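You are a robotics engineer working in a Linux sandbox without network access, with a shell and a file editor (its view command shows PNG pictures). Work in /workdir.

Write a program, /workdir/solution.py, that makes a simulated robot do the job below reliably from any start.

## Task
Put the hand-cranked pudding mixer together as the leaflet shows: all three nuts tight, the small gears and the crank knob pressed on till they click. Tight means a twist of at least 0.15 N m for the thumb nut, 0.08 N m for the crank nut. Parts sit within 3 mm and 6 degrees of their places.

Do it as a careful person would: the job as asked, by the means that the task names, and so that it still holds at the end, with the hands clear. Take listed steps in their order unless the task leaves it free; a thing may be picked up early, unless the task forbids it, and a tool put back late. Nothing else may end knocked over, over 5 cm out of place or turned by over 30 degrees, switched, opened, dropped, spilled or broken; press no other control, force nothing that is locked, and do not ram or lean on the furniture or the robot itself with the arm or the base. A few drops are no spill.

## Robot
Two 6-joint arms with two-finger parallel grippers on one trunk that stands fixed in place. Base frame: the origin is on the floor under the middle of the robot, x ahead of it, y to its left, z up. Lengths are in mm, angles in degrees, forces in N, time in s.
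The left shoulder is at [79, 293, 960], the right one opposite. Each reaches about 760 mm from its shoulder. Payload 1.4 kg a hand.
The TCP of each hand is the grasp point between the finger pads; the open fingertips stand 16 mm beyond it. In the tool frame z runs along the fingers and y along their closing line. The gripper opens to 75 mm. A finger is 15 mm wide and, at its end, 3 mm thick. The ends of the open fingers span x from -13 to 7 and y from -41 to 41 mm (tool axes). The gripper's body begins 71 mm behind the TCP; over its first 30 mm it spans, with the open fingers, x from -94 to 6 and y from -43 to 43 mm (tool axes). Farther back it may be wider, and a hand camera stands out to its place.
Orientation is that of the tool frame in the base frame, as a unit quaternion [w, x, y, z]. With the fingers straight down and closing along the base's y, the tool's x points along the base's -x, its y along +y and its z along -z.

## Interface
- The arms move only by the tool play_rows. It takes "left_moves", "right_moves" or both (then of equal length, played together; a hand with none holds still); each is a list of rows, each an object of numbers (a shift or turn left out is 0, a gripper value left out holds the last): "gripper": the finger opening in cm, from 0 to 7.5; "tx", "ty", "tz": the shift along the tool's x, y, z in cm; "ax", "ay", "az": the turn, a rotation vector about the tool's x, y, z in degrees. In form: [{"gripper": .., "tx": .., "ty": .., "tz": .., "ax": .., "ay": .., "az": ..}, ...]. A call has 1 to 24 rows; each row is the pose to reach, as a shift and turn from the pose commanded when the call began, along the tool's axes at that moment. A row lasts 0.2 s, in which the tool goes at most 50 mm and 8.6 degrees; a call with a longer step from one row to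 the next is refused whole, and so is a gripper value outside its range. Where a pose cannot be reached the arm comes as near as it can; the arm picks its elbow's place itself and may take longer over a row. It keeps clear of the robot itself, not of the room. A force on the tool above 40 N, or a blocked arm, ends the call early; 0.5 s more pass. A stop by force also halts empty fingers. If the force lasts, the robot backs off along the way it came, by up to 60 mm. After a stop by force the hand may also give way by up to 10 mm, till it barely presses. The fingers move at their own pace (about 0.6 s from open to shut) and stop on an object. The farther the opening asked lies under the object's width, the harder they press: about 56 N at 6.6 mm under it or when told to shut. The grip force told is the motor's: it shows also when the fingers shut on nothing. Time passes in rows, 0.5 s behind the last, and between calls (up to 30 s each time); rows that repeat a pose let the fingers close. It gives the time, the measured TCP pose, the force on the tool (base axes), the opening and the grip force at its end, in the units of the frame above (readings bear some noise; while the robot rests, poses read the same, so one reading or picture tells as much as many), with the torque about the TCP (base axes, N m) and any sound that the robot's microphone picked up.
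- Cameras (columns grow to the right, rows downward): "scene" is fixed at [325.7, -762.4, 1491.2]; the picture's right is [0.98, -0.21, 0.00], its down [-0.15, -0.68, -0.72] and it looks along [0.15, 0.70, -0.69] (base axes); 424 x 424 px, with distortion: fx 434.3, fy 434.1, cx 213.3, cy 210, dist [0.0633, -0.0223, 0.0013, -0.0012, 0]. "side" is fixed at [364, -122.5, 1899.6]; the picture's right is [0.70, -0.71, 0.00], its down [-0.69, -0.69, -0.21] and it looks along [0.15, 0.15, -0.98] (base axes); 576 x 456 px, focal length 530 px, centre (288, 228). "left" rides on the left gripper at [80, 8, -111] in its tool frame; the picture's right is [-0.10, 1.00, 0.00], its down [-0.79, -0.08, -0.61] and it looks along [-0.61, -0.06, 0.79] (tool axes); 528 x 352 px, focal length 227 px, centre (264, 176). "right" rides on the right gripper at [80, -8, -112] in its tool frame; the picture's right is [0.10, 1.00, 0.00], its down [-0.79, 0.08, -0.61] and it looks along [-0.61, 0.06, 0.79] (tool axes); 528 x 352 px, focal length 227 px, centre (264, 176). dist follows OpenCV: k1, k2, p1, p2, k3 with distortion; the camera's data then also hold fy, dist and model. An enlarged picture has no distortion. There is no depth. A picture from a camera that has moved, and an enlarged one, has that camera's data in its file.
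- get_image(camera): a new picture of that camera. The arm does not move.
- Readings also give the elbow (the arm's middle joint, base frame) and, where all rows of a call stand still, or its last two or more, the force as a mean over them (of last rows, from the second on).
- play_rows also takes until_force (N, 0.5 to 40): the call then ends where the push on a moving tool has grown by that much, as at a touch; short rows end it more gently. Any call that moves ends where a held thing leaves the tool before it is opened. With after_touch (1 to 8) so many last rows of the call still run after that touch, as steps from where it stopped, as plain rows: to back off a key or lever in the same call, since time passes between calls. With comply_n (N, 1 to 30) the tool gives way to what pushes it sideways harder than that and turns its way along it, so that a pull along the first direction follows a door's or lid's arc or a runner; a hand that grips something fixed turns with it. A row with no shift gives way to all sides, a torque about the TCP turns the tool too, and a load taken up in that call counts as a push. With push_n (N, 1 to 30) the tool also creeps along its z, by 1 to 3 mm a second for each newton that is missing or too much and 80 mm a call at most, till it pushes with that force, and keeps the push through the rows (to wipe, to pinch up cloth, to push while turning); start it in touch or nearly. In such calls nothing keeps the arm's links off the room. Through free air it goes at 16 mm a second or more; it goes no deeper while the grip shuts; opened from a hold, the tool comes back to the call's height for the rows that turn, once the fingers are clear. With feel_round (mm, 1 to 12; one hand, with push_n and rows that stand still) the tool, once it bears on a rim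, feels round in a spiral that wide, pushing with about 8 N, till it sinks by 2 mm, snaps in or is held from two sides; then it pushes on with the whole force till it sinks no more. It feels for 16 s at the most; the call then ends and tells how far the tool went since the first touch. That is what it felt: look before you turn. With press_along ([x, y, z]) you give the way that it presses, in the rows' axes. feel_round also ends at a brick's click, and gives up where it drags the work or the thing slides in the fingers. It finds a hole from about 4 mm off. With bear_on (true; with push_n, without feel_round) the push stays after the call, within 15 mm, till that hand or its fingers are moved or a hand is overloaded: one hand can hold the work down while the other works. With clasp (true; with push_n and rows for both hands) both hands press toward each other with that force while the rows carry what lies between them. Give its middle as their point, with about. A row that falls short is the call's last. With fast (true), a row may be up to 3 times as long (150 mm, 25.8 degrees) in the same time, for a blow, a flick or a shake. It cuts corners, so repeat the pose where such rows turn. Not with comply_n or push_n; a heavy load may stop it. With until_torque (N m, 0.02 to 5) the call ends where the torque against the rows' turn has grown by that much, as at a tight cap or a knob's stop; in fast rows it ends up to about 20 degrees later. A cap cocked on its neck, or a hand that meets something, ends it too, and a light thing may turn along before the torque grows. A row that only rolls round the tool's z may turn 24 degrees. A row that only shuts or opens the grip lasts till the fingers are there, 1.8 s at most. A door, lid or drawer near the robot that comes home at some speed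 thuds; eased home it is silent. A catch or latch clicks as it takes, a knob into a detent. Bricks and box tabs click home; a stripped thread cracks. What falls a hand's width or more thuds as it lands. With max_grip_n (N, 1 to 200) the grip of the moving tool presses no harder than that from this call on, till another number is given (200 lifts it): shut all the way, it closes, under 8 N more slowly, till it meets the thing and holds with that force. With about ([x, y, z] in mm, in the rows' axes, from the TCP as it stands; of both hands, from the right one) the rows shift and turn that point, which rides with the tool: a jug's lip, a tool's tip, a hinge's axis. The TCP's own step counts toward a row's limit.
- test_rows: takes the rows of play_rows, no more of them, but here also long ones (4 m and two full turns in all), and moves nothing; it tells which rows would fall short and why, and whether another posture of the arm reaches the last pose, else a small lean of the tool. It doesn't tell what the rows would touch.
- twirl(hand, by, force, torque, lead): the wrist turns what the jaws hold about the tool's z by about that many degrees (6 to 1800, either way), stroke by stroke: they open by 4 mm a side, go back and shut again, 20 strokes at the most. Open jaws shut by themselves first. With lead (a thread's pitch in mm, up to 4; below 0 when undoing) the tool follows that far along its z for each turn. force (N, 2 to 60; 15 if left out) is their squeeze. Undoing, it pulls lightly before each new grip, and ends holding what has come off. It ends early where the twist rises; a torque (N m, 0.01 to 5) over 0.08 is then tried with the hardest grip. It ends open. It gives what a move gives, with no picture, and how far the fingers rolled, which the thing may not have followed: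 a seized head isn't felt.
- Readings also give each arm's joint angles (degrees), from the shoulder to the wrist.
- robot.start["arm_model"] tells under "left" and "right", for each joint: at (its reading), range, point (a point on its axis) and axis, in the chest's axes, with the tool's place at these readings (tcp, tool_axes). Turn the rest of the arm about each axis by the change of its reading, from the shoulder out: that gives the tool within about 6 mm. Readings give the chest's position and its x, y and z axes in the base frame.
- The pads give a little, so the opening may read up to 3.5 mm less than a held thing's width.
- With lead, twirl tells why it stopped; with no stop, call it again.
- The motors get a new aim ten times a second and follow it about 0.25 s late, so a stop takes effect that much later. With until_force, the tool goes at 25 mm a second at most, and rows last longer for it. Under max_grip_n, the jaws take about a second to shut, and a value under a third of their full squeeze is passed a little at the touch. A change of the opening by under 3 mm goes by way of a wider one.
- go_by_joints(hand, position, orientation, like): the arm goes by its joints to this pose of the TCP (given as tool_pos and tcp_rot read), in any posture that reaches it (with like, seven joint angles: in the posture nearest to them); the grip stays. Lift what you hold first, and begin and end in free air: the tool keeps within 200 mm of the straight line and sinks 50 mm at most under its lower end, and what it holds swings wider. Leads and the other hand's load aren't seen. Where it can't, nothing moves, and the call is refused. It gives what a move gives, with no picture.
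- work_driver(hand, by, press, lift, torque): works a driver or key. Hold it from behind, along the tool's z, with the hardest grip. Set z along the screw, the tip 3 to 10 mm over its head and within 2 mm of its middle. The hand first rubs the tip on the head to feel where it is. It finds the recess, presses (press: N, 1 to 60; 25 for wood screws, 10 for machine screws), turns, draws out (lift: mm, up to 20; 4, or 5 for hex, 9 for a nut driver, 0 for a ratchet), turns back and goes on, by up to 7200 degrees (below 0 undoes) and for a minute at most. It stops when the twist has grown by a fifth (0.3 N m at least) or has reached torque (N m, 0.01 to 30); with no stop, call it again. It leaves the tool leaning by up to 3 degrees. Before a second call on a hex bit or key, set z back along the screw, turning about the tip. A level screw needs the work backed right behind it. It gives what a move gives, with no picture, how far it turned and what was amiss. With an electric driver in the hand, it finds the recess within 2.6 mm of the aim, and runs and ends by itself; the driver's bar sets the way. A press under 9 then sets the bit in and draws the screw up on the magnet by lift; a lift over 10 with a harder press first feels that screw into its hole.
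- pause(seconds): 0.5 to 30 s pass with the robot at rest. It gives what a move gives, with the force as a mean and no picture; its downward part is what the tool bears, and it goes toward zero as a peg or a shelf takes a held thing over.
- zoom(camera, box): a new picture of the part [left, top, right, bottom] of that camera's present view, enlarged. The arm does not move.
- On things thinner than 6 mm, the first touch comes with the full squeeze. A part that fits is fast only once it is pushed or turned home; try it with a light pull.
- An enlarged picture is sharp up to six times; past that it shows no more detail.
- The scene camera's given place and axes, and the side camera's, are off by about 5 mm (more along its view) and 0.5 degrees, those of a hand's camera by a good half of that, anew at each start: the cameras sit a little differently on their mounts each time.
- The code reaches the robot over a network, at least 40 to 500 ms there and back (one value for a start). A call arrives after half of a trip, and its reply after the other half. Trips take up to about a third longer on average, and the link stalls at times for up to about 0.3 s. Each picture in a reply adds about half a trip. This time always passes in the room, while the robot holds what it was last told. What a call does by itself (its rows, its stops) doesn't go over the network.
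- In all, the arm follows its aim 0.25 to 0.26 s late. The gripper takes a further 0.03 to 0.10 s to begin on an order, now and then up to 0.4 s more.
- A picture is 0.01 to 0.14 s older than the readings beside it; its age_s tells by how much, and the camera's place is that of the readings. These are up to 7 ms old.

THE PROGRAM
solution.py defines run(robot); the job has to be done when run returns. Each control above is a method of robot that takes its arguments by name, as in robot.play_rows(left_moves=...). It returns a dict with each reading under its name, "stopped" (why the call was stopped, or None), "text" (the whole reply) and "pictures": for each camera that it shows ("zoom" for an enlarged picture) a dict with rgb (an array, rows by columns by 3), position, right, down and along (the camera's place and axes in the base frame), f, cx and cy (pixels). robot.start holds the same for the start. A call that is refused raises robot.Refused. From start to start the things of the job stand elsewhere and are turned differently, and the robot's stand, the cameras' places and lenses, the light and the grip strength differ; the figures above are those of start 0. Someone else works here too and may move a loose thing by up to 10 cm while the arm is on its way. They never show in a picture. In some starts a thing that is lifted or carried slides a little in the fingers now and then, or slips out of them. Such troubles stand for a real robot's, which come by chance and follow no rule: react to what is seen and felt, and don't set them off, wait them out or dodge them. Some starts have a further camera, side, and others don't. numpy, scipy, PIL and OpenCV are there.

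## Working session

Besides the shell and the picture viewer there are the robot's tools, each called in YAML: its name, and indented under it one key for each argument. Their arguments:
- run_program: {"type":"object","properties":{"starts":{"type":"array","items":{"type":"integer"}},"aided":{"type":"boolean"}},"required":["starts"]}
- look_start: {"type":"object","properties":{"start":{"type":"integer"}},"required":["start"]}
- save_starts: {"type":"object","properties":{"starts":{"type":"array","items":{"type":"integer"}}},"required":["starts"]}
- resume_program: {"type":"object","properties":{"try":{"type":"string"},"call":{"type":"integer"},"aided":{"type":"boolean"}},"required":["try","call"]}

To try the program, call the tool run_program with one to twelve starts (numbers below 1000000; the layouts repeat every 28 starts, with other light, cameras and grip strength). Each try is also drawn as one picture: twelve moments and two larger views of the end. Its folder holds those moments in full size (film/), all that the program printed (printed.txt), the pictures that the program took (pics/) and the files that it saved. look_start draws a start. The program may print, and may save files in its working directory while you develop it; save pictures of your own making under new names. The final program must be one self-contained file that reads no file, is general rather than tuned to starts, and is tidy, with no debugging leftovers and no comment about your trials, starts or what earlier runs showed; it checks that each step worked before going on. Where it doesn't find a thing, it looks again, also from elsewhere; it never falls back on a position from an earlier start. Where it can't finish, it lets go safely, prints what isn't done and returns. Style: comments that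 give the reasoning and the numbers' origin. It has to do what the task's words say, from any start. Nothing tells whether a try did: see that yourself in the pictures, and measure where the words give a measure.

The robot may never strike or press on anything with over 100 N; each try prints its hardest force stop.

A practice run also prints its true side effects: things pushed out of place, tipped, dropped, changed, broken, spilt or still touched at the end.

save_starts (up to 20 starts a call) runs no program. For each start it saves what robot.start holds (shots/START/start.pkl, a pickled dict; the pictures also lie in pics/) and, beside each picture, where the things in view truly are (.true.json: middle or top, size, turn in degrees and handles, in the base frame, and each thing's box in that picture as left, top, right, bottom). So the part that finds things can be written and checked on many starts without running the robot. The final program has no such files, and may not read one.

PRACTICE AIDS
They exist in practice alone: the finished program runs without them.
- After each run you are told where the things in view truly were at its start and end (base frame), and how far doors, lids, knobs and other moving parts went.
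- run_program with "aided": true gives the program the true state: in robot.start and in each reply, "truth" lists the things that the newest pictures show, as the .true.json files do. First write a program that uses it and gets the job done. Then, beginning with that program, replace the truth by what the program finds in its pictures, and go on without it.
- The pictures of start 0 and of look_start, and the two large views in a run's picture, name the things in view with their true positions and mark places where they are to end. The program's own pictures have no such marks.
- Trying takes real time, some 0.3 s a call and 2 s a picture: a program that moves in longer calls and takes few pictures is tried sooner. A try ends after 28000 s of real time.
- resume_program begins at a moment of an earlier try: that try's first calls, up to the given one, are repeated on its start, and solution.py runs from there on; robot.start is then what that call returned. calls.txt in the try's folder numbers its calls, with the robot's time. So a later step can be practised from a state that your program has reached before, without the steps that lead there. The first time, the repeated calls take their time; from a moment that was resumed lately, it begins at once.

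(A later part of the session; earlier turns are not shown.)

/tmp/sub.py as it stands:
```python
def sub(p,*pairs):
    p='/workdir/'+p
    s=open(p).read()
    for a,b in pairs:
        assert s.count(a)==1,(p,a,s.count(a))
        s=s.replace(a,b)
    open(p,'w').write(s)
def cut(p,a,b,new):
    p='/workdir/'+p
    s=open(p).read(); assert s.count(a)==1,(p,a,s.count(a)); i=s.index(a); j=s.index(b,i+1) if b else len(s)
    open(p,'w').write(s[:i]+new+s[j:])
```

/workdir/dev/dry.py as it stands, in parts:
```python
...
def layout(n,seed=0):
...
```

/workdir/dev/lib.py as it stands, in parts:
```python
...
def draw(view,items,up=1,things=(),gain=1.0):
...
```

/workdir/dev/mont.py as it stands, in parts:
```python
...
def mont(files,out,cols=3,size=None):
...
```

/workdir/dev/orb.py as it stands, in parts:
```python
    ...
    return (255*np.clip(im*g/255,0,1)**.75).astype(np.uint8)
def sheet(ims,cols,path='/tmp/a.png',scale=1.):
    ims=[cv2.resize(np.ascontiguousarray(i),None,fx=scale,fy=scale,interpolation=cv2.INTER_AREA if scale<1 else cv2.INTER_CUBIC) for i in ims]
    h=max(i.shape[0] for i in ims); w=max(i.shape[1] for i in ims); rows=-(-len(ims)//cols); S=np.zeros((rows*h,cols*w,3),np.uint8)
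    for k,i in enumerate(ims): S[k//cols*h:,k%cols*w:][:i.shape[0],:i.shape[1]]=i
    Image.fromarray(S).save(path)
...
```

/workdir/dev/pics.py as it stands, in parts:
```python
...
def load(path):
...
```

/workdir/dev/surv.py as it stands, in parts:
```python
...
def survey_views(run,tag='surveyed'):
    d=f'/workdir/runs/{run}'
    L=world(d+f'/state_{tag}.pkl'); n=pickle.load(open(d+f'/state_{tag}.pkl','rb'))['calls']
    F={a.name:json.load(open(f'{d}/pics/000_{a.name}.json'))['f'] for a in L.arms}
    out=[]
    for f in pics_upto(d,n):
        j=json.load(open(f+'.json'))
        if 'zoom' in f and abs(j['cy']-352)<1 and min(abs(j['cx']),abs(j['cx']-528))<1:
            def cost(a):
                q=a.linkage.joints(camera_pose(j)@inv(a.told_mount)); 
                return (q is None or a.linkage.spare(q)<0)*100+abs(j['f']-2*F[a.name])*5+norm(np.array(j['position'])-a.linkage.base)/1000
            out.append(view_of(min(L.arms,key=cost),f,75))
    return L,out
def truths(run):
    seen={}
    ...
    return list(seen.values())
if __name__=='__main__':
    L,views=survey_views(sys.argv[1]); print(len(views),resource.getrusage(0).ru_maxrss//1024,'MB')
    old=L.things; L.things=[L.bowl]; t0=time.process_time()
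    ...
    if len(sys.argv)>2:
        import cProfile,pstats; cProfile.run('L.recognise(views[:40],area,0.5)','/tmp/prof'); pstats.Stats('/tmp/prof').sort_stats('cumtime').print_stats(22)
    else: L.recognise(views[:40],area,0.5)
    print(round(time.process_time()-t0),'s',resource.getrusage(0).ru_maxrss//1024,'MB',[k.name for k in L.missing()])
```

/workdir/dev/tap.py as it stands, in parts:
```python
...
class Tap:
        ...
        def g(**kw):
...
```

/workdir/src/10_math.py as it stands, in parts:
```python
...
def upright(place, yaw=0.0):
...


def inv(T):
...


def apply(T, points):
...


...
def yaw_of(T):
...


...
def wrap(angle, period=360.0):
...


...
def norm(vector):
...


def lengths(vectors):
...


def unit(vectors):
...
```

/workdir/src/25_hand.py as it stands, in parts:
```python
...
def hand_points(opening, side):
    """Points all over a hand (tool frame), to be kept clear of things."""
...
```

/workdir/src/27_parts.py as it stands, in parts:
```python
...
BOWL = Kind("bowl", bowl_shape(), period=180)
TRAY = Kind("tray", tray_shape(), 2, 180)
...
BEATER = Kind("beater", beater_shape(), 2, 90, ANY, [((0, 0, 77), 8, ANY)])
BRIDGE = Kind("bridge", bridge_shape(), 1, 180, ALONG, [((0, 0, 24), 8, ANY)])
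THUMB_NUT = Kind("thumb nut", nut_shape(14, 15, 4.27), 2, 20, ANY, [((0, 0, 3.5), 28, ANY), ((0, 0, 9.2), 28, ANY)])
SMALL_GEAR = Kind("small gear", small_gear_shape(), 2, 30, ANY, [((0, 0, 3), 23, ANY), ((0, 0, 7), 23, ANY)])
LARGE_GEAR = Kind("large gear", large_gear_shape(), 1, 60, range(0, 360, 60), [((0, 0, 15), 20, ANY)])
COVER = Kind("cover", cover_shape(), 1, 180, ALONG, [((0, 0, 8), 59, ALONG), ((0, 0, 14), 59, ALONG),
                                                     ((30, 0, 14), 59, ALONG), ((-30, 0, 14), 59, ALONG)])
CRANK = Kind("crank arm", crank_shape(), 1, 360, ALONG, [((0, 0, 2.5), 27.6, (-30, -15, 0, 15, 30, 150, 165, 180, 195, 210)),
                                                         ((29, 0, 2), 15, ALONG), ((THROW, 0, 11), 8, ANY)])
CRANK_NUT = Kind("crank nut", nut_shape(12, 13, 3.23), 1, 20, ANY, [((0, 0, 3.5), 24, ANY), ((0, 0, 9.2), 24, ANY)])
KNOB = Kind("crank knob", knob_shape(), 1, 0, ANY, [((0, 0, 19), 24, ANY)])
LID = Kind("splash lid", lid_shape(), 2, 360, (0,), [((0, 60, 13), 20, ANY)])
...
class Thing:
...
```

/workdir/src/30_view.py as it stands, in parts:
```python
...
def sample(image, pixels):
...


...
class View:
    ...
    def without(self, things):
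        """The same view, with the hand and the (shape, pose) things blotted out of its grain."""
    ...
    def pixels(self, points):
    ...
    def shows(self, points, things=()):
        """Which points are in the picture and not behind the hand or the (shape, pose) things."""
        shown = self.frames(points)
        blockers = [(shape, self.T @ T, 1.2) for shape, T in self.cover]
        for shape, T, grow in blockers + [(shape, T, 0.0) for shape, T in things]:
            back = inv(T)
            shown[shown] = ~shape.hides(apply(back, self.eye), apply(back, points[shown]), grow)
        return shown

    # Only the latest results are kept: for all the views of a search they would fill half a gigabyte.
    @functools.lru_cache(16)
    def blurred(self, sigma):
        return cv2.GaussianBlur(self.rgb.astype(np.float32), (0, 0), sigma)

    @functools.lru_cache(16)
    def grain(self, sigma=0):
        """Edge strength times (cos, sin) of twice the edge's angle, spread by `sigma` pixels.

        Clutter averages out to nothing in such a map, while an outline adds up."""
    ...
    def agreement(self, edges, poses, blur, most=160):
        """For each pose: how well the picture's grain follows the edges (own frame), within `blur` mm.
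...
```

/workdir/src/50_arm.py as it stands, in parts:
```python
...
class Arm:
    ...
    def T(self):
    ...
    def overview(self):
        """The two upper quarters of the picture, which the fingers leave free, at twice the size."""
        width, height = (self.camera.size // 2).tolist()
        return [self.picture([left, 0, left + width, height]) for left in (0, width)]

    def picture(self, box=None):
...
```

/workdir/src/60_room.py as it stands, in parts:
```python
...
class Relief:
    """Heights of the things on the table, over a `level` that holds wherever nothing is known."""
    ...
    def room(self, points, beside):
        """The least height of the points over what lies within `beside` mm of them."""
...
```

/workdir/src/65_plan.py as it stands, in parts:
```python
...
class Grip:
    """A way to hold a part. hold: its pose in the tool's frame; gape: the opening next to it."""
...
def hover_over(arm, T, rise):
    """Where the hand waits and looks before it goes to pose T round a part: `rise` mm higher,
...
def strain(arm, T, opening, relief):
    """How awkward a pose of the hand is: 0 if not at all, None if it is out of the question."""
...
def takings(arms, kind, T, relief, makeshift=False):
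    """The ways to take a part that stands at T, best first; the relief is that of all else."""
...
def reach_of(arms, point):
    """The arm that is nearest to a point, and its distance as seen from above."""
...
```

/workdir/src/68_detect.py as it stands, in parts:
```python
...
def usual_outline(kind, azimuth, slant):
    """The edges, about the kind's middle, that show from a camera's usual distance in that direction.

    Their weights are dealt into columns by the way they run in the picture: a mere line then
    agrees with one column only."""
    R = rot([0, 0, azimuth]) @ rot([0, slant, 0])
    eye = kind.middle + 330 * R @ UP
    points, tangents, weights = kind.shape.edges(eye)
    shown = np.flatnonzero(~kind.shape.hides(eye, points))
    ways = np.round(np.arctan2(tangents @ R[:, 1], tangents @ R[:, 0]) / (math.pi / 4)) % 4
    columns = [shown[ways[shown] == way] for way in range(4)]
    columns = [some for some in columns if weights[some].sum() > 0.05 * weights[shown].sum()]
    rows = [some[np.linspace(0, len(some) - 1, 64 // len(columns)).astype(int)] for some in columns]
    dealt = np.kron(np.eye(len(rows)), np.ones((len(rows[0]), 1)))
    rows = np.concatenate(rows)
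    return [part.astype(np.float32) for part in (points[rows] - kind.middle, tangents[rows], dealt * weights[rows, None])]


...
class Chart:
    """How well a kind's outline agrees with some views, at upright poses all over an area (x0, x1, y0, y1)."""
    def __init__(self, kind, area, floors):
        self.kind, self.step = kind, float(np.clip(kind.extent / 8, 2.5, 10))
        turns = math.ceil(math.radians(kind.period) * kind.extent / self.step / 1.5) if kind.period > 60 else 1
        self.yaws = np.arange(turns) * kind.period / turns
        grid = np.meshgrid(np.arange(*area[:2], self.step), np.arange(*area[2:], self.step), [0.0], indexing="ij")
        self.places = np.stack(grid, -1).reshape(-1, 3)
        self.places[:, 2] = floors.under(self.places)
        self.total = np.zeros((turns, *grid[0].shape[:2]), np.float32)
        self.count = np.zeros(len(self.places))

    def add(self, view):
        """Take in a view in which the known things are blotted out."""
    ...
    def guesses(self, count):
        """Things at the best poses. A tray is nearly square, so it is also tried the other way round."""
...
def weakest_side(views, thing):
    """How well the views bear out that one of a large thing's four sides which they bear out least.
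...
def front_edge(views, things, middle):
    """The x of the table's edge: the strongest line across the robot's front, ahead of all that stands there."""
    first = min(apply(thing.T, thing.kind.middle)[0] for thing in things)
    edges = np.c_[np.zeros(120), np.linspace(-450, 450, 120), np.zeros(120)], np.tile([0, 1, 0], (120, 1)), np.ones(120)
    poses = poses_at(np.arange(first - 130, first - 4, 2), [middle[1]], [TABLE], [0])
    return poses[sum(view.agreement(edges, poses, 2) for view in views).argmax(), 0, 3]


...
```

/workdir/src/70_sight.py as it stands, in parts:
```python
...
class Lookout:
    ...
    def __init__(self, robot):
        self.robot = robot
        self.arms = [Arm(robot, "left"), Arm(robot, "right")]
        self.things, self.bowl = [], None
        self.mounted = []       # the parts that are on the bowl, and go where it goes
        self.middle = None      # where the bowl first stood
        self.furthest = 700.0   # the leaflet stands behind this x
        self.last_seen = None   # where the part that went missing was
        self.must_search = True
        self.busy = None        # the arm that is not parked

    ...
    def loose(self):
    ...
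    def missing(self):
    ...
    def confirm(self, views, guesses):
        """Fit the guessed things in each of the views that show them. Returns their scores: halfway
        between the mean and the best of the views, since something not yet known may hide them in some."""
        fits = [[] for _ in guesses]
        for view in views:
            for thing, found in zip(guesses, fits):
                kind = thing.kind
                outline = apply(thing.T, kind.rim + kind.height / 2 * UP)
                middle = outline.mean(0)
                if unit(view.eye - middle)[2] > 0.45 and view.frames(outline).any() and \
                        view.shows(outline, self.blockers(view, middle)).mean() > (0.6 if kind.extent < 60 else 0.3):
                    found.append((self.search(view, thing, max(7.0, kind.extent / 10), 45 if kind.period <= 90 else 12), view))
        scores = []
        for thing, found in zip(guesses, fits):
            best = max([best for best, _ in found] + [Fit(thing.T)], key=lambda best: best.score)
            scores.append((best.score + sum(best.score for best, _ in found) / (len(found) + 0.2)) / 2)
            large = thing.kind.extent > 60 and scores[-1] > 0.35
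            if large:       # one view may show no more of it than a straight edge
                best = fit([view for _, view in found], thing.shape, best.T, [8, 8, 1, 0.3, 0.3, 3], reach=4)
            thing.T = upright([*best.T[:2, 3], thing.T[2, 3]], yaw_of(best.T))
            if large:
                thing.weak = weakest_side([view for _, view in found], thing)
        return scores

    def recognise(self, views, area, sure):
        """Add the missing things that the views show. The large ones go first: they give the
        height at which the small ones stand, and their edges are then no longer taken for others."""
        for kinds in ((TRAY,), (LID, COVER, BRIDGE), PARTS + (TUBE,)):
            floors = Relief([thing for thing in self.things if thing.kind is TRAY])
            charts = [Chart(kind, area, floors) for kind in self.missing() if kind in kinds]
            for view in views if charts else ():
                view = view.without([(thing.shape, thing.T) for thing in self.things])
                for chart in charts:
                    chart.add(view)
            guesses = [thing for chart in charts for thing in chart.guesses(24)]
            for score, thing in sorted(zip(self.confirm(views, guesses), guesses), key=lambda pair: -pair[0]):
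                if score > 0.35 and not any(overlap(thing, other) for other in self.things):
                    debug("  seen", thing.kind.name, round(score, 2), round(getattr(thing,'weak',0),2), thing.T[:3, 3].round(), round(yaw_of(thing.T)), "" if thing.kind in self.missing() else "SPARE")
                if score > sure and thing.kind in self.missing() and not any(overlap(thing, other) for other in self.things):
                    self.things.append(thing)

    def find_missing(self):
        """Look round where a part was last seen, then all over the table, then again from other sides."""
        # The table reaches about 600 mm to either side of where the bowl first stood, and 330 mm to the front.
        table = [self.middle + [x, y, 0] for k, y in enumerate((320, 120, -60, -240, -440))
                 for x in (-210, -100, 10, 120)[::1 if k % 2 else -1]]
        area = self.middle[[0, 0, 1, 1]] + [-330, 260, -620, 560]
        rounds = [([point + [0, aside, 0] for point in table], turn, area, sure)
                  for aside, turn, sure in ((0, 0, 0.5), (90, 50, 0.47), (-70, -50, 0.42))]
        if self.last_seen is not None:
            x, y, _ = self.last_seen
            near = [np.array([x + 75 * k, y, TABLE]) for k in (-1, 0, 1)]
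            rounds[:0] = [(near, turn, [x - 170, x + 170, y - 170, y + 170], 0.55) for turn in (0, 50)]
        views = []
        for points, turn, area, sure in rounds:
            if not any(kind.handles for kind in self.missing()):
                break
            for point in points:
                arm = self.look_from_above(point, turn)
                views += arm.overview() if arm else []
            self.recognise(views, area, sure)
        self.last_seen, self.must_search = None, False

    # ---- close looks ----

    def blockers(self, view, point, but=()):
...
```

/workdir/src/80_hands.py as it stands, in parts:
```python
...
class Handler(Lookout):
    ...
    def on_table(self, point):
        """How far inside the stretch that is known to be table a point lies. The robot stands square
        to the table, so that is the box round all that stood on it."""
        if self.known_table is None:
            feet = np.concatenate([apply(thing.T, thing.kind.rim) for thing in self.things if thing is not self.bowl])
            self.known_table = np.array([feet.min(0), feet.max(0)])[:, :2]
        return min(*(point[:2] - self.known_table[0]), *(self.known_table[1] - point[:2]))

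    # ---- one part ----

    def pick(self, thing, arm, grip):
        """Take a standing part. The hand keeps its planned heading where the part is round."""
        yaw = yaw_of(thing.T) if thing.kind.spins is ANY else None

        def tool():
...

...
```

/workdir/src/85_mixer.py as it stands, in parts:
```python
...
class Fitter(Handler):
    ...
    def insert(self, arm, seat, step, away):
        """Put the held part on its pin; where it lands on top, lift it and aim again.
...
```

```bash
cd /workdir; cat > /tmp/t2.py <<'EOF'
exec(open('/workdir/dev/surv.py').read().split("if __name__=='__main__':\n    L,views")[0].replace("__name__=='__main__'","False"))
L,views=survey_views('036_start6'); B=[t for t in L.things if t.kind is BRIDGE][0]; print(B.T[:3,3],yaw_of(B.T))
L.things=[t for t in L.things if t.kind in(BOWL,TRAY)]
c=Chart(BRIDGE,L.middle[[0, 0, 1, 1]] + [-330, 200, -620, 560],Relief([t for t in L.things if t.kind is TRAY])); print(c.step,c.yaws)
i=lengths(c.places-B.T[:3,3]).argmin(); k=np.abs(wrap(c.yaws-yaw_of(B.T),180)).argmin(); ims=[]
for v in views[:40]:
    w=v.without([(t.shape,t.T) for t in L.things]); a=c.total.reshape(len(c.yaws),-1)[k,i],c.count[i]; c.add(w); b=c.total.reshape(len(c.yaws),-1)[k,i],c.count[i]
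    if b[1]>a[1]: print(b[0]-a[0]); ims.append(draw(v,[(B.shape,B.T)])*w.free[...,None])
print([(t.T[:2,3].round().tolist(),round(yaw_of(t.T))) for t in c.guesses(24)])
s=(c.total.reshape(len(c.yaws),-1)/(c.count+.7)); print(s[k,i],np.sort(s.max(0))[::-1][[0,10,100,300]])
mont(ims,'/tmp/a.png',3)
EOF
OMP_NUM_THREADS=1 timeout 500 python3 /tmp/t2.py
```

```text
[409.9  309.98 724.  ] 89.1042975172807
10.0 [  0.     6.43  12.86  19.29  25.71  32.14  38.57  45.    51.43  57.86  64.29  70.71  77.14  83.57  90.    96.43 102.86 109.29 115.71 122.14 128.57 135.   141.43 147.86 154.29 160.71 167.14 173.57]
0.085846476
0.094752796
0.13282162
0.043316364
[([323.0, 475.0], 64), ([353.0, 495.0], 64), ([343.0, 465.0], 64), ([753.0, -485.0], 109), ([753.0, -145.0], 71), ([733.0, 185.0], 45), ([793.0, -125.0], 45), ([713.0, 225.0], 129), ([533.0, -615.0], 135), ([663.0, -15.0], 45), ([703.0, 275.0], 135), ([703.0, 245.0], 116), ([773.0, -175.0], 77), ([323.0, 505.0], 64), ([703.0, 155.0], 45), ([783.0, -565.0], 116), ([733.0, -155.0], 71), ([713.0, 295.0], 135), ([763.0, -465.0], 109), ([753.0, 165.0], 45), ([773.0, -135.0], 51), ([483.0, 255.0], 51), ([793.0, 155.0], 90), ([743.0, -465.0], 109)]
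0.0759015438404489 [0.14 0.11 0.09 0.08]
```

View /tmp/a.png

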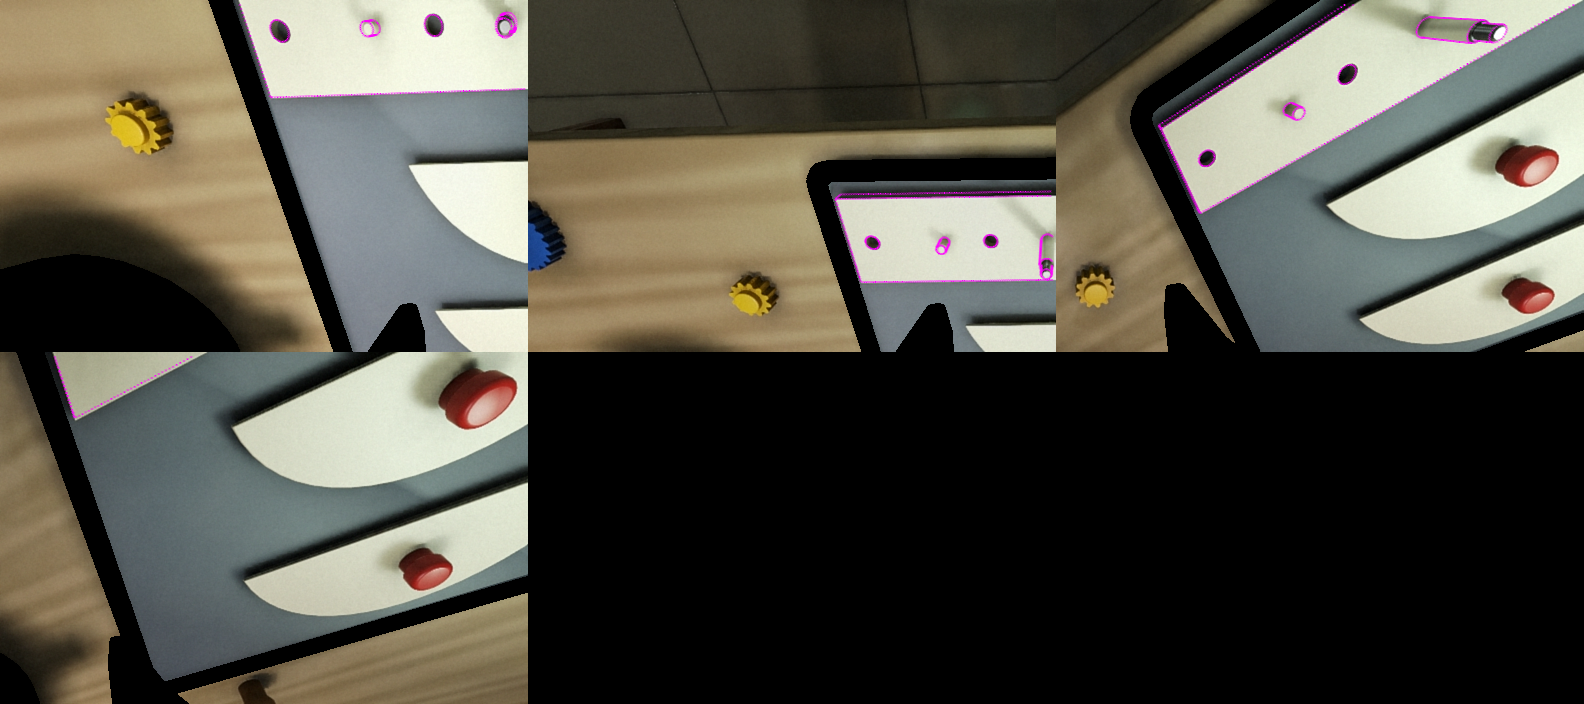

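```bash
cd /workdir; cat > /tmp/e.py <<'EOF'
import sys; sys.path.insert(0,'/tmp')
from sub import *
sub('src/50_arm.py',('''        """The two upper quarters of the picture, which the fingers leave free, at twice the size."""
        width, height = (self.camera.size // 2).tolist()
        return [self.picture([left, 0, left + width, height]) for left in (0, width)]
''','''        """The upper half of the picture, which the fingers leave free, at twice the size."""
        width, height = (self.camera.size // 2).tolist()
        view, beside = (self.picture([left, 0, left + width, height]) for left in (0, width))
        view.rgb, view.size = np.hstack([view.rgb, beside.rgb]), view.size * [2, 1]
        return view
'''))
sub('src/70_sight.py',("views += arm.overview() if arm else []","views += [arm.overview()] if arm else []"),
("thing.weak = weakest_side([view for _, view in found], thing)","thing.weak = weakest_side(views, thing)\n                scores[-1] = (scores[-1] + min(weakest_side(views, thing), 0.7)) / 2"),
("> (0.6 if kind.extent < 60 else 0.3)","> (0.6 if kind.extent < 60 else 0.35)"))
sub('dev/surv.py',("    return L,out\n","""    for a,b in zip(out[::2],out[1::2]): a.rgb,a.size=np.hstack([a.rgb,b.rgb]),a.size*[2,1]
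    return L,out[::2]
"""),("L.recognise(views[:40],area,0.5)'","L.recognise(views[:20],area,0.5)'"),("else: L.recognise(views[:40]","else: L.recognise(views[:20]"))
EOF
python3 /tmp/e.py; cat > /tmp/t2.py <<'EOF'
exec(open('/workdir/dev/surv.py').read().split("if __name__=='__main__':\n    L,views")[0].replace("__name__=='__main__'","False"))
for r in sys.argv[1:]:
  L,views=survey_views(r); all_=L.things
  if r=='036_start14': all_=[t for t in all_ if t.kind is not BRIDGE and not (t.kind is TRAY and t.T[1,3]>0)]+[Thing(TRAY,upright([525,448,720],92)),Thing(BRIDGE,upright([423,447,724],91))]
  L.things=[t for t in all_ if t.kind in(BOWL,TRAY)]; out=[]
  for kind,mul in ((BRIDGE,1),(LID,1),(COVER,1)):
    c=Chart(kind,L.middle[[0, 0, 1, 1]] + [-330, 200, -620, 560],Relief([t for t in L.things if t.kind is TRAY])); t0=time.time()
    for v in views[:20]: c.add(v.without([(t.shape,t.T) for t in L.things]))
    G=c.guesses(100)
    for B in all_:
        if B.kind is kind: out.append((kind.name,next((k for k,g in enumerate(G) if norm((g.T-B.T)[:2,3])<13 and abs(wrap(yaw_of(g.T)-yaw_of(B.T),kind.period))<12),None),round(time.time()-t0)))
  print(r,out,flush=True)
EOF
(OMP_NUM_THREADS=1 timeout 500 python3 /tmp/t2.py 036_start{14,13,3,12} > /tmp/o1 2>&1 &  OMP_NUM_THREADS=1 timeout 500 python3 /tmp/t2.py 036_start{6,1,9} > /tmp/o2 2>&1; wait); cat /tmp/o1 /tmp/o2
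```

```text
036_start14 [('bridge', 5, 4), ('splash lid', 1, 5), ('splash lid', 0, 5), ('cover', 0, 3)]
036_start13 [('bridge', 9, 4), ('splash lid', 0, 5), ('splash lid', 1, 5), ('cover', 0, 3)]
036_start3 [('bridge', None, 4), ('splash lid', 0, 5), ('splash lid', 1, 5), ('cover', None, 2)]
036_start12 [('bridge', 1, 4), ('splash lid', 0, 5), ('splash lid', 1, 5), ('cover', 0, 2)]
036_start6 [('bridge', 8, 4), ('splash lid', 1, 5), ('splash lid', 0, 5), ('cover', 0, 3)]
036_start1 [('bridge', 0, 4), ('splash lid', 1, 5), ('splash lid', 0, 5), ('cover', None, 2)]
036_start9 [('bridge', 10, 4), ('splash lid', 1, 5), ('splash lid', 0, 5), ('cover', 2, 2)]
```

```bash
cd /workdir; sed -i 's/for kind,mul in ((BRIDGE,1),(LID,1),(COVER,1)):/for kind,mul in ((BRIDGE,1),):/' /tmp/t2.py; cp src/68_detect.py /tmp/68.py
run(){ (OMP_NUM_THREADS=1 timeout 500 python3 /tmp/t2.py 036_start{14,13,12} > /tmp/o1 2>&1 &  OMP_NUM_THREADS=1 timeout 500 python3 /tmp/t2.py 036_start{6,1,9} > /tmp/o2 2>&1; wait); cat /tmp/o1 /tmp/o2 | cut -d' ' -f3- | tr '\n' ' '; echo; }
sed -i 's/np.clip(kind.extent \/ 8, 2.5, 10)/np.clip(kind.extent \/ 8, 2.5, 6)/' src/68_detect.py; run
cp /tmp/68.py src/68_detect.py; sed -i 's/> 0.05 \* weights\[shown\]/> 0.13 * weights[shown]/' src/68_detect.py; run
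sed -i 's/np.clip(kind.extent \/ 8, 2.5, 10)/np.clip(kind.extent \/ 8, 2.5, 7)/' src/68_detect.py; run; cp /tmp/68.py src/68_detect.py
```

```text
0, 8)] 0, 8)] 0, 8)] 0, 8)] 1, 8)] 0, 8)] 
0, 4)] 0, 4)] 0, 4)] 0, 4)] 0, 4)] 0, 4)] 
0, 6)] 0, 6)] 0, 6)] 0, 6)] 0, 6)] 0, 6)] 
```

```bash
cd /workdir; cat > /tmp/e.py <<'EOF'
import sys; sys.path.insert(0,'/tmp')
from sub import *
sub('src/68_detect.py',("> 0.05 * weights[shown]","> 0.13 * weights[shown]"),
('''    first = min(apply(thing.T, thing.kind.middle)[0] for thing in things)
''','''    first = min(apply(thing.T, thing.kind.middle)[0] for thing in things)
    known = [(thing.shape, thing.T) for thing in things]
'''),("sum(view.agreement(edges, poses, 2) for view in views)","sum(view.without(known).agreement(edges, poses, 2) for view in views)"),
("first - 130, first - 4","first - 160, first - 4"))
sub('src/70_sight.py',("thing.weak = weakest_side(views, thing)\n                scores","scores"),
("round(getattr(thing,'weak',0),2), ",""),
("enumerate((320, 120, -60, -240, -440))","enumerate((360, 150, -50, -250, -450))"),
("[-330, 260, -620, 560]","[-340, 250, -620, 580]"),
('''            self.recognise(views, area, sure)
''','''            self.recognise(views, area, sure)
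            if self.front is None:
                self.front = front_edge(views, self.things, self.middle)
                debug("FRONT", self.front)
'''),
('''        self.furthest = 700.0 ''','''        self.front = None       # the x of the table's edge
        self.furthest = 700.0 '''))
cut('src/80_hands.py','''        """How far inside the stretch''','''    # ---- one part''','''        """How far inside the stretch that is known to be table a point lies. The robot stands square
        to the table, so that is the box from its edge round all that stood on it."""
        if self.known_table is None:
            feet = np.concatenate([apply(thing.T, thing.kind.rim) for thing in self.things if thing is not self.bowl])
            self.known_table = np.array([[self.front, feet[:, 1].min()], feet.max(0)[:2]])
        return min(*(point[:2] - self.known_table[0]), *(self.known_table[1] - point[:2]))

''')
EOF
python3 /tmp/e.py; cat > /tmp/t.py <<'EOF'
exec(open('/workdir/dev/surv.py').read().split("if __name__=='__main__':\n    L,views")[0].replace("__name__=='__main__'","False"))
LOG=[]
def debug(*a): LOG.append(a)
for r in sys.argv[1:]:
    L,views=survey_views(r); old=L.things; L.things=[L.bowl]; LOG.clear(); t0=time.time()
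    L.recognise(views[:20],L.middle[[0, 0, 1, 1]] + [-340, 250, -620, 580],0.5)
    print(r,round(time.time()-t0),'s',resource.getrusage(0).ru_maxrss//1024,'MB front',round(front_edge(views[:20],L.things,L.middle)),'missing',[k.name for k in L.missing()])
    print('   differs',[(t.kind.name,t.T[:2,3].round().tolist(),round(yaw_of(t.T))) for t in L.things if not any(o.kind is t.kind and norm((o.T-t.T)[:2,3])<6 for o in old)])
    print('   weak',[(a[1],a[2],a[-1]) for a in LOG if (a[2]<.6 and a[-1]=='') or a[2]>.47 and a[-1]],flush=True)
EOF
(OMP_NUM_THREADS=1 timeout 560 python3 /tmp/t.py 036_start{14,13,3,12} 034_start{2,5} > /tmp/o1 2>&1 &  OMP_NUM_THREADS=1 timeout 560 python3 /tmp/t.py 036_start{6,1,9} 034_start{8,11} > /tmp/o2 2>&1; wait); cat /tmp/o1 /tmp/o2 | sed 's/np.float64//g'
```

```text
036_start14 73 s 358 MB front 303 missing []
   differs [('tray', [529.0, 448.0], 92), ('bridge', [422.0, 444.0], 91)]
   weak []
036_start13 68 s 358 MB front 317 missing []
   differs [('tray', [536.0, 338.0], 93)]
   weak []
036_start3 57 s 371 MB front 250 missing ['large gear', 'crank nut', 'crank knob']
   differs [('cover', [467.0, -146.0], 84), ('bridge', [350.0, 409.0], 88), ('thumb nut', [569.0, -98.0], 6), ('crank arm', [480.0, -262.0], 177), ('beater', [612.0, -300.0], 27), ('thumb nut', [497.0, -351.0], -5), ('beater', [310.0, -220.0], 36), ('small gear', [286.0, -4.0], 5), ('small gear', [356.0, 176.0], 10)]
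   weak [('small gear', 0.52, ''), ('crank knob', 0.4, ''), ('crank knob', 0.39, ''), ('crank knob', 0.37, ''), ('crank knob', 0.36, '')]
036_start12 72 s 371 MB front 351 missing ['splash lid']
   differs []
   weak [('crank knob', 0.48, 'SPARE')]
034_start2 58 s 371 MB front 244 missing []
   differs []
   weak [('crank arm', 0.54, '')]
034_start5 71 s 371 MB front 247 missing []
   differs [('tray', [446.0, -94.0], 90)]
   weak []
036_start6 74 s 348 MB front 346 missing ['cover']
   differs [('tray', [517.0, 314.0], 88)]
   weak [('thumb nut', 0.56, ''), ('small gear', 0.56, '')]
036_start1 69 s 348 MB front 300 missing []
   differs [('cover', [417.0, 121.0], 105)]
   weak [('holder tube', 0.59, '')]
036_start9 60 s 348 MB front 245 missing []
   differs []
   weak []
034_start8 59 s 360 MB front 249 missing []
   differs []
   weak [('holder tube', 0.59, ''), ('beater', 0.59, ''), ('small gear', 0.53, '')]
034_start11 76 s 366 MB front 347 missing []
   differs []
   weak [('small gear', 0.56, ''), ('crank nut', 0.55, '')]
```

```bash
cd /workdir; sed -i 's/@functools.lru_cache(16)/@functools.lru_cache(8)/' src/30_view.py; cat > /tmp/t3.py <<'EOF'
exec(open('/workdir/dev/surv.py').read().split("if __name__=='__main__':\n    L,views")[0].replace("__name__=='__main__'","False"))
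def mosaic(L,views):
    xs=np.arange(850,220,-1.5); ys=np.arange(700,-600,-1.5)
    X,Y=np.meshgrid(xs,ys,indexing='ij'); P=np.stack([X,Y,0*X+728],-1).reshape(-1,3)
    best=np.zeros(len(P)); img=np.zeros((len(P),3))
    for v in views:
        s=v.shows(P); q=unit(v.eye-P)[:,2]*s; m=q>best
        if m.any(): img[m]=np.concatenate([sample(v.rgb,v.pixels(P[m][k:k+30000])) for k in range(0,m.sum(),30000)]); best[m]=q[m]
    return img.reshape(*X.shape,3).astype(np.uint8)
ims=[]
for r in sys.argv[1:]:
    L,views=survey_views(r); ims.append(mosaic(L,views[:20]))
    for t in L.things:
        if t.kind in (LID,COVER):
            old=L.things; L.things=[x for x in old if x.kind in(BOWL,TRAY)]; g=Thing(t.kind,t.T)
            print(r,t.kind.name,t.T[:2,3].round(),L.confirm(views[:20],[g]),weakest_side(views[:20],g)); L.things=old
mont(ims,'/tmp/a.png',2)
EOF
OMP_NUM_THREADS=1 timeout 500 python3 /tmp/t3.py 036_start{3,12,6}; grep -E "seen" runs/036_start3/debug.txt | grep -v SPARE | head -24
```

```text
036_start3 splash lid [384. 442.] [0.7883522668902726] 0.8922544904306632
036_start3 cover [429.  57.] [0.15215839751088453] -0.18961490468356296
036_start3 splash lid [483. 440.] [0.746266887328671] 0.8980551054663092
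036_start12 cover [388.  28.] [0.7866520117367696] 0.7026884130192772
036_start12 splash lid [599. 386.] [0.768567696972716] 0.8971355371990579
036_start12 splash lid [634. 404.] [0.7640754984140863] 0.7687333594012195
036_start6 splash lid [543. 340.] [0.7777821576834233] 0.9089713825311275
036_start6 splash lid [444. 342.] [0.8010180726948855] 0.8292034466394642
036_start6 cover [ 545. -289.] [0.7389836611981956] 0.6607910612446037
  seen tray 0.65 [ 449. -194.  720.] 90 
  seen tray 0.52 [454. 409. 720.] 88 
  seen splash lid 0.89 [384. 442. 724.] -92 
  seen cover 0.87 [ 467. -146.  724.] 84 
  seen splash lid 0.79 [483. 440. 724.] -91 
  seen bridge 0.42 [568. -30. 720.] 0 
  seen thumb nut 0.78 [569. -98. 724.] 6 
  seen thumb nut 0.77 [ 497. -352.  720.] -4 
  seen crank arm 0.77 [ 480. -262.  724.] 177 
  seen beater 0.77 [ 612. -300.  720.] 27 
  seen crank nut 0.71 [351.  94. 720.] 1 
  seen holder tube 0.71 [ 540. -185.  724.] 0 
  seen holder tube 0.69 [ 539. -277.  724.] 0 
  seen beater 0.68 [ 310. -220.  724.] 36 
  seen crank knob 0.64 [415.  84. 720.] 0 
  seen large gear 0.64 [376.  -5. 720.] -5 
  seen small gear 0.62 [286.  -4. 720.] 5 
  seen small gear 0.59 [357. 175. 720.] 10 
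  seen bridge 0.86 [351. 409. 724.] 88 
  seen crank nut 0.65 [294. 134. 720.] 1 
  seen crank arm 0.79 [ 455. -258.  724.] 124 
  seen crank arm 0.75 [ 456. -257.  724.] -174 
```

View /tmp/a.png

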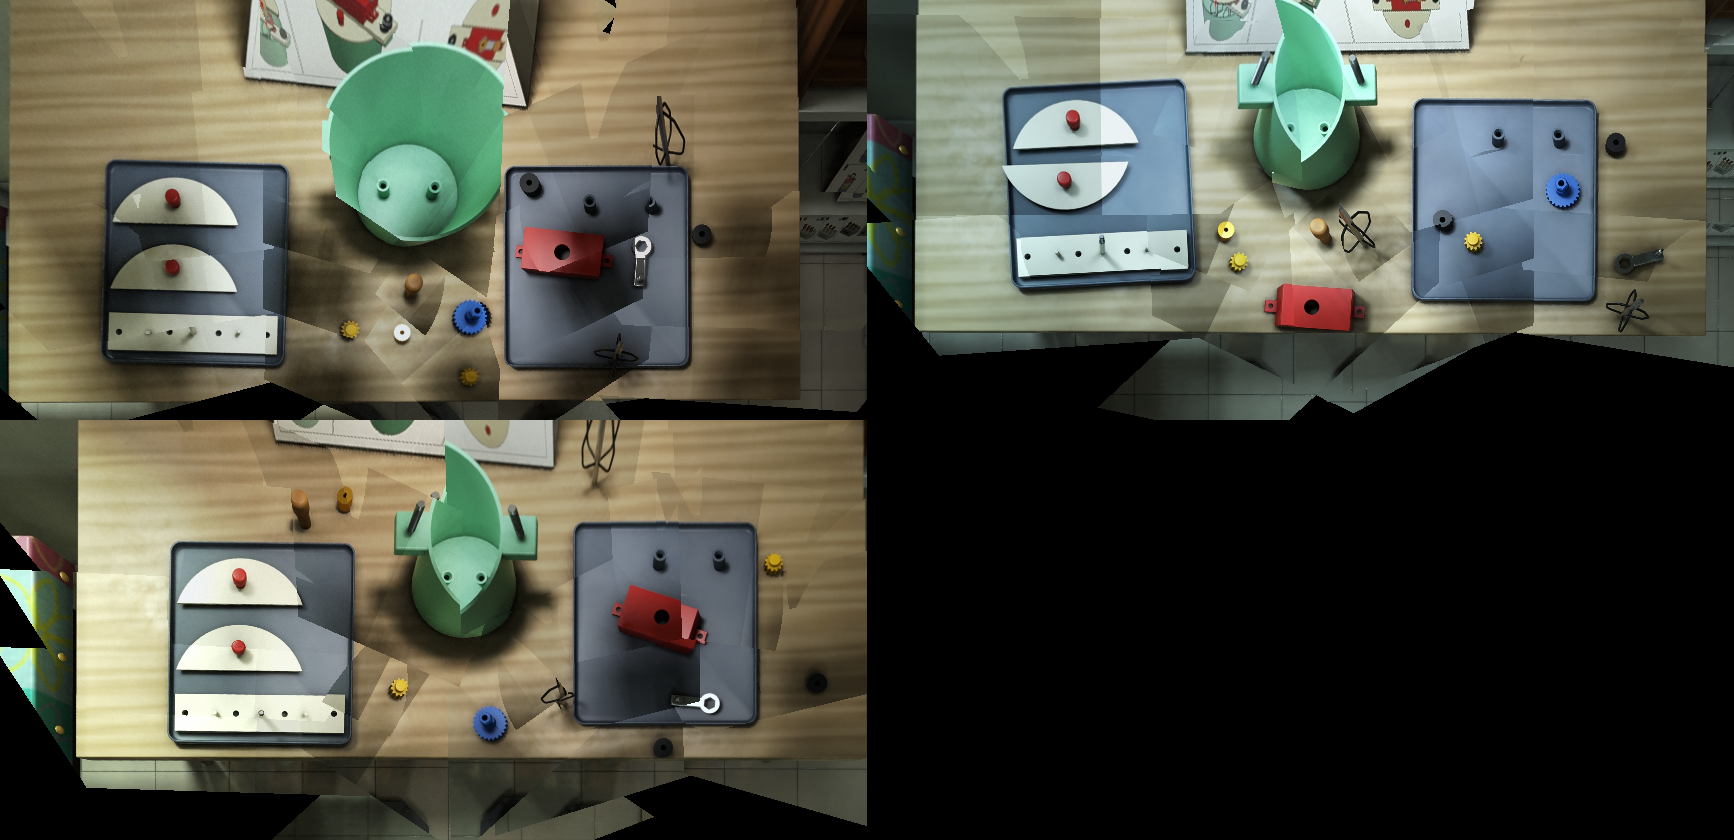

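```bash
cd /workdir; cp src/68_detect.py /tmp/68.py; cat > /tmp/t2.py <<'EOF'
exec(open('/workdir/dev/surv.py').read().split("if __name__=='__main__':\n    L,views")[0].replace("__name__=='__main__'","False"))
for r in sys.argv[1:]:
  L,views=survey_views(r); all_=L.things
  if r=='036_start14': all_=[t for t in all_ if t.kind is not BRIDGE and not (t.kind is TRAY and t.T[1,3]>0)]+[Thing(TRAY,upright([525,448,720],92)),Thing(BRIDGE,upright([423,447,724],91))]
  L.things=[t for t in all_ if t.kind in(BOWL,TRAY)]; out=[]
  cs=[Chart(kind,L.middle[[0, 0, 1, 1]] + [-340, 250, -620, 580],Relief([t for t in L.things if t.kind is TRAY])) for kind in (BRIDGE,LID,COVER)]
  for v in views[:20]:
    v=v.without([(t.shape,t.T) for t in L.things])
    for c in cs: c.add(v)
  for c in cs:
    G=c.guesses(100); kind=c.kind
    for B in all_:
        if B.kind is kind: out.append(next((k for k,g in enumerate(G) if norm((g.T-B.T)[:2,3])<14 and abs(wrap(yaw_of(g.T)-yaw_of(B.T),kind.period))<12),None))
  print(r,out,flush=True)
EOF
cat > /tmp/run2.sh <<'EOF'
(OMP_NUM_THREADS=1 timeout 500 python3 /tmp/t2.py 036_start{14,13,12} > /tmp/o1 2>&1 &  OMP_NUM_THREADS=1 timeout 500 python3 /tmp/t2.py 036_start{6,9} 034_start2 > /tmp/o2 2>&1; wait); cat /tmp/o1 /tmp/o2 | cut -d' ' -f2- | tr '\n' ' '; echo
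EOF
bash /tmp/run2.sh
sed -i 's/np.clip(kind.extent \/ 8, 2.5, 10)/np.clip(kind.extent \/ 8, 2.5, 6.5)/' src/68_detect.py; bash /tmp/run2.sh
sed -i 's/> 0.13 \* weights\[shown\]/> 0.05 * weights[shown]/' src/68_detect.py; bash /tmp/run2.sh;  cp /tmp/68.py src/68_detect.py
```

```text
[0, 0, 1, 0] [0, 3, 16, 1] [0, 37, 75, 0] [0, 26, 16, 65] [0, 0, 2, 0] [0, 0, 14, 0] 
[0, 0, 1, 0] [0, 0, 4, 0] [0, 0, 2, 0] [0, 0, 2, 0] [0, 0, 2, 0] [0, 0, 4, 0] 
[0, 0, 1, 0] [0, 1, 0, 0] [0, 0, 1, 0] [6, 0, 2, 0] [0, 0, 1, 0] [0, 0, 1, 0] 
```

```bash
cd /workdir; cat > /tmp/e.py <<'EOF'
import sys; sys.path.insert(0,'/tmp')
from sub import *
sub('src/68_detect.py',("> 0.13 * weights[shown]","> 0.09 * weights[shown]"),
("float(np.clip(kind.extent / 8, 2.5, 10))","10.0 if kind is TRAY else float(np.clip(kind.extent / 8, 2.5, 6.5))"))
sub('src/70_sight.py',("chart.guesses(24)","chart.guesses(14 if chart.kind.extent > 60 else 20)"))
EOF
python3 /tmp/e.py; (OMP_NUM_THREADS=1 timeout 560 python3 /tmp/t.py 036_start{14,13,12} 034_start{2,5} > /tmp/o1 2>&1 &  OMP_NUM_THREADS=1 timeout 560 python3 /tmp/t.py 036_start{6,1,9} 034_start{8,11} > /tmp/o2 2>&1; wait); cat /tmp/o1 /tmp/o2 | sed 's/np.float64//g' | grep -v '\[\]$'; grep -h front /tmp/o1 /tmp/o2 | cut -c1-60
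```

```text
   differs [('tray', [529.0, 448.0], 92), ('bridge', [422.0, 444.0], 91)]
   differs [('tray', [536.0, 338.0], 93)]
   weak [('crank knob', 0.48, 'SPARE')]
   weak [('crank arm', 0.54, '')]
   differs [('tray', [446.0, -94.0], 90)]
   differs [('tray', [517.0, 314.0], 88)]
   weak [('thumb nut', 0.56, ''), ('small gear', 0.56, '')]
   differs [('cover', [417.0, 121.0], 105)]
   weak [('holder tube', 0.59, '')]
   weak [('holder tube', 0.59, ''), ('beater', 0.59, ''), ('small gear', 0.53, '')]
   weak [('small gear', 0.56, ''), ('crank nut', 0.55, '')]
036_start14 83 s 295 MB front 303 missing []
036_start13 71 s 295 MB front 317 missing []
036_start12 81 s 295 MB front 351 missing []
034_start2 71 s 295 MB front 244 missing []
034_start5 82 s 295 MB front 247 missing []
036_start6 78 s 294 MB front 346 missing []
036_start1 74 s 294 MB front 300 missing []
036_start9 77 s 294 MB front 245 missing []
034_start8 78 s 299 MB front 249 missing []
034_start11 81 s 305 MB front 347 missing []
```

```bash
cd /workdir; cat > /tmp/t4.py <<'EOF'
import sys; sys.argv=['x']
exec(open('/workdir/dev/dry.py').read().split("if __name__=='__main__':\n  for n")[0])
for n in range(20):
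    L=layout(n); far=sorted([(round(reach_of(L.arms,apply(t.T,t.kind.handles[0][0]))[1]),t.kind.name,t) for t in L.loose()],key=lambda p:-p[0])[:3]
    out=[]
    for r,name,t in far:
        if r>560:
            k=takings(L.arms,t.kind,t.T,Relief(),False); out.append(f'{name} {r} tilt {k[0].grip.tilt if k else None}')
    print(n,L.middle[:2].round(),out)
EOF
OMP_NUM_THREADS=1 timeout 560 python3 /tmp/t4.py
```

```text
0 [646.  94.] ['thumb nut 689 tilt 50', 'large gear 630 tilt 38', 'beater 620 tilt 38']
1 [583.  82.] ['large gear 647 tilt 38', 'splash lid 578 tilt 30', 'beater 572 tilt 30']
2 [549.  99.] ['large gear 619 tilt 30', 'beater 597 tilt 30']
3 [560.  86.] []
4 [ 455. -184.] ['crank knob 650 tilt 38', 'small gear 639 tilt 38', 'small gear 584 tilt 30']
5 [540. 208.] ['beater 580 tilt 30']
6 [606.   5.] ['beater 715 tilt 56', 'crank nut 684 tilt 50', 'crank knob 647 tilt 38']
7 [635.  46.] ['large gear 612 tilt 30', 'splash lid 587 tilt 30', 'cover 578 tilt 30']
8 [548.  44.] ['beater 630 tilt 38', 'large gear 595 tilt 30']
9 [548. 144.] ['crank knob 595 tilt 30']
10 [548. 144.] ['large gear 629 tilt 38', 'small gear 606 tilt 30']
11 [602.  29.] ['beater 665 tilt 45', 'splash lid 617 tilt 30']
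12 [641.  50.] ['splash lid 601 tilt 30', 'thumb nut 583 tilt 30']
13 [580.   7.] ['beater 576 tilt 30', 'beater 570 tilt 30']
14 [609. 151.] ['beater 587 tilt 30', 'beater 586 tilt 30', 'splash lid 580 tilt 30']
15 [553.  47.] ['large gear 613 tilt 30', 'crank nut 608 tilt 30', 'crank knob 567 tilt 20']
16 [584.  59.] ['beater 606 tilt 30', 'beater 574 tilt 30', 'crank arm 570 tilt 30']
17 [548.  44.] ['beater 616 tilt 38', 'thumb nut 614 tilt 30']
18 [598. 194.] ['small gear 704 tilt 53', 'splash lid 580 tilt 30']
19 [595. 201.] ['thumb nut 677 tilt 45', 'splash lid 573 tilt 20']
```

```bash
cd /workdir; cat > /tmp/t4.py <<'EOF'
import sys; sys.argv=['x']
exec(open('/workdir/dev/dry.py').read().split("if __name__=='__main__':\n  for n")[0])
L=layout(6); a=L.arms[1]
for kind in (BEATER,THUMB_NUT,SMALL_GEAR,CRANK_NUT,KNOB,LARGE_GEAR,LID,CRANK):
  out=[]
  for h in range(min(2,len(kind.handles))):
    for tilt in (45,50,53,56,60,65,70,75):
        g=Grip(kind,h,0,tilt,7.); best=0
        for r in range(600,800,3):
            T=upright([*(a.linkage.base[:2]+[r,0]-np.array(kind.handles[h][0][:2])),720]); tool=T@inv(g.hold)
            if strain(a,tool,g.gape,Relief()) is not None and hover_over(a,tool,g.rise) is not None: best=r
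        p=apply(tool,hand_points(round(g.gape),-1)); hp=hand_points(round(g.gape),-1)
        own=Relief([Thing(kind,T)],0).room(apply(tool,hand_points(round(g.width+16),1)),0)
        out.append(f'{h}/{tilt}:{best}({p[hp[:,2]<-25,2].min()-720:.0f},{own>1:d})')
  print(kind.name,' '.join(out))
for r in '036_start1 036_start3 036_start6 036_start9 036_start12 036_start13 036_start14 034_start2 034_start5'.split():
    d=pickle.load(open(f'/workdir/runs/{r}/state_surveyed.pkl','rb')); print(r,[x['errors'][:3].round() for x in d['arms']])
EOF
OMP_NUM_THREADS=1 timeout 560 python3 /tmp/t4.py; grep -E "TROUBLE|WORKPLACE" runs/036_start6/debug.txt | head -5
```

```text
beater 0/45:678(103,1) 0/50:696(90,1) 0/53:708(83,1) 0/56:717(74,1) 0/60:732(62,1) 0/65:744(47,1) 0/70:756(32,1) 0/75:765(18,1)
thumb nut 0/45:681(30,1) 0/50:699(17,1) 0/53:708(9,1) 0/56:0(0,1) 0/60:0(-12,1) 0/65:0(-27,1) 0/70:0(-41,1) 0/75:0(-55,1) 1/45:681(35,1) 1/50:699(23,1) 1/53:708(15,1) 1/56:717(6,1) 1/60:0(-6,1) 1/65:0(-21,1) 1/70:0(-35,1) 1/75:0(-50,1)
small gear 0/45:681(29,1) 0/50:699(16,1) 0/53:708(9,1) 0/56:0(-0,1) 0/60:0(-12,1) 0/65:0(-27,1) 0/70:0(-42,1) 0/75:0(-56,1) 1/45:681(33,1) 1/50:699(20,1) 1/53:708(13,1) 1/56:717(4,1) 1/60:0(-8,1) 1/65:0(-23,1) 1/70:0(-38,1) 1/75:0(-52,1)
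crank nut 0/45:681(30,1) 0/50:699(17,1) 0/53:708(9,1) 0/56:0(0,1) 0/60:0(-12,1) 0/65:0(-27,1) 0/70:0(-41,1) 0/75:0(-55,1) 1/45:681(35,1) 1/50:699(23,1) 1/53:708(15,1) 1/56:717(6,1) 1/60:0(-6,1) 1/65:0(-21,1) 1/70:0(-35,1) 1/75:0(-50,1)
crank knob 0/45:681(45,1) 0/50:699(32,1) 0/53:708(25,1) 0/56:717(16,1) 0/60:729(4,1) 0/65:0(-11,1) 0/70:0(-26,1) 0/75:0(-40,1)
large gear 0/45:681(41,1) 0/50:699(28,1) 0/53:708(21,1) 0/56:717(12,1) 0/60:0(-0,1) 0/65:0(-15,1) 0/70:0(-30,1) 0/75:0(-44,1)
splash lid 0/45:681(39,1) 0/50:699(26,1) 0/53:708(19,1) 0/56:717(10,1) 0/60:0(-2,1) 0/65:0(-17,1) 0/70:0(-32,1) 0/75:0(-46,1)
crank arm 0/45:681(29,1) 0/50:699(16,1) 0/53:708(8,1) 0/56:0(-1,1) 0/60:0(-13,1) 0/65:0(-28,1) 0/70:0(-42,1) 0/75:0(-56,1) 1/45:681(28,1) 1/50:699(15,1) 1/53:708(8,1) 1/56:0(-1,1) 1/60:0(-13,1) 1/65:0(-28,1) 1/70:0(-43,1) 1/75:0(-57,1)
036_start1 [array([ 6., -4., -2.]), array([-6.,  4.,  1.])]
036_start3 [array([ 7.,  2., -2.]), array([-7., -2.,  1.])]
036_start6 [array([ 5.,  2., -3.]), array([-5., -2.,  0.])]
036_start9 [array([-4., -3.,  1.]), array([4., 3., 0.])]
036_start12 [array([-2., -0., -0.]), array([ 2.,  0., -2.])]
036_start13 [array([7., 1., 1.]), array([-7., -1.,  1.])]
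036_start14 [array([ 7., -1., -1.]), array([-7.,  1.,  3.])]
034_start2 [array([-5., -0.,  0.]), array([ 5.,  0., -1.])]
034_start5 [array([ 2., -2., -2.]), array([-2.,  2., -1.])]
WORKPLACE 3.5 [603.   5. 720.] [408.  50. 720.] 59 ['small gear', 'large gear']
TROUBLE no hand can take the beater
TROUBLE there is no place within reach for the bowl
TROUBLE there is no place within reach for the bowl
TROUBLE there is no place within reach for the bowl
```

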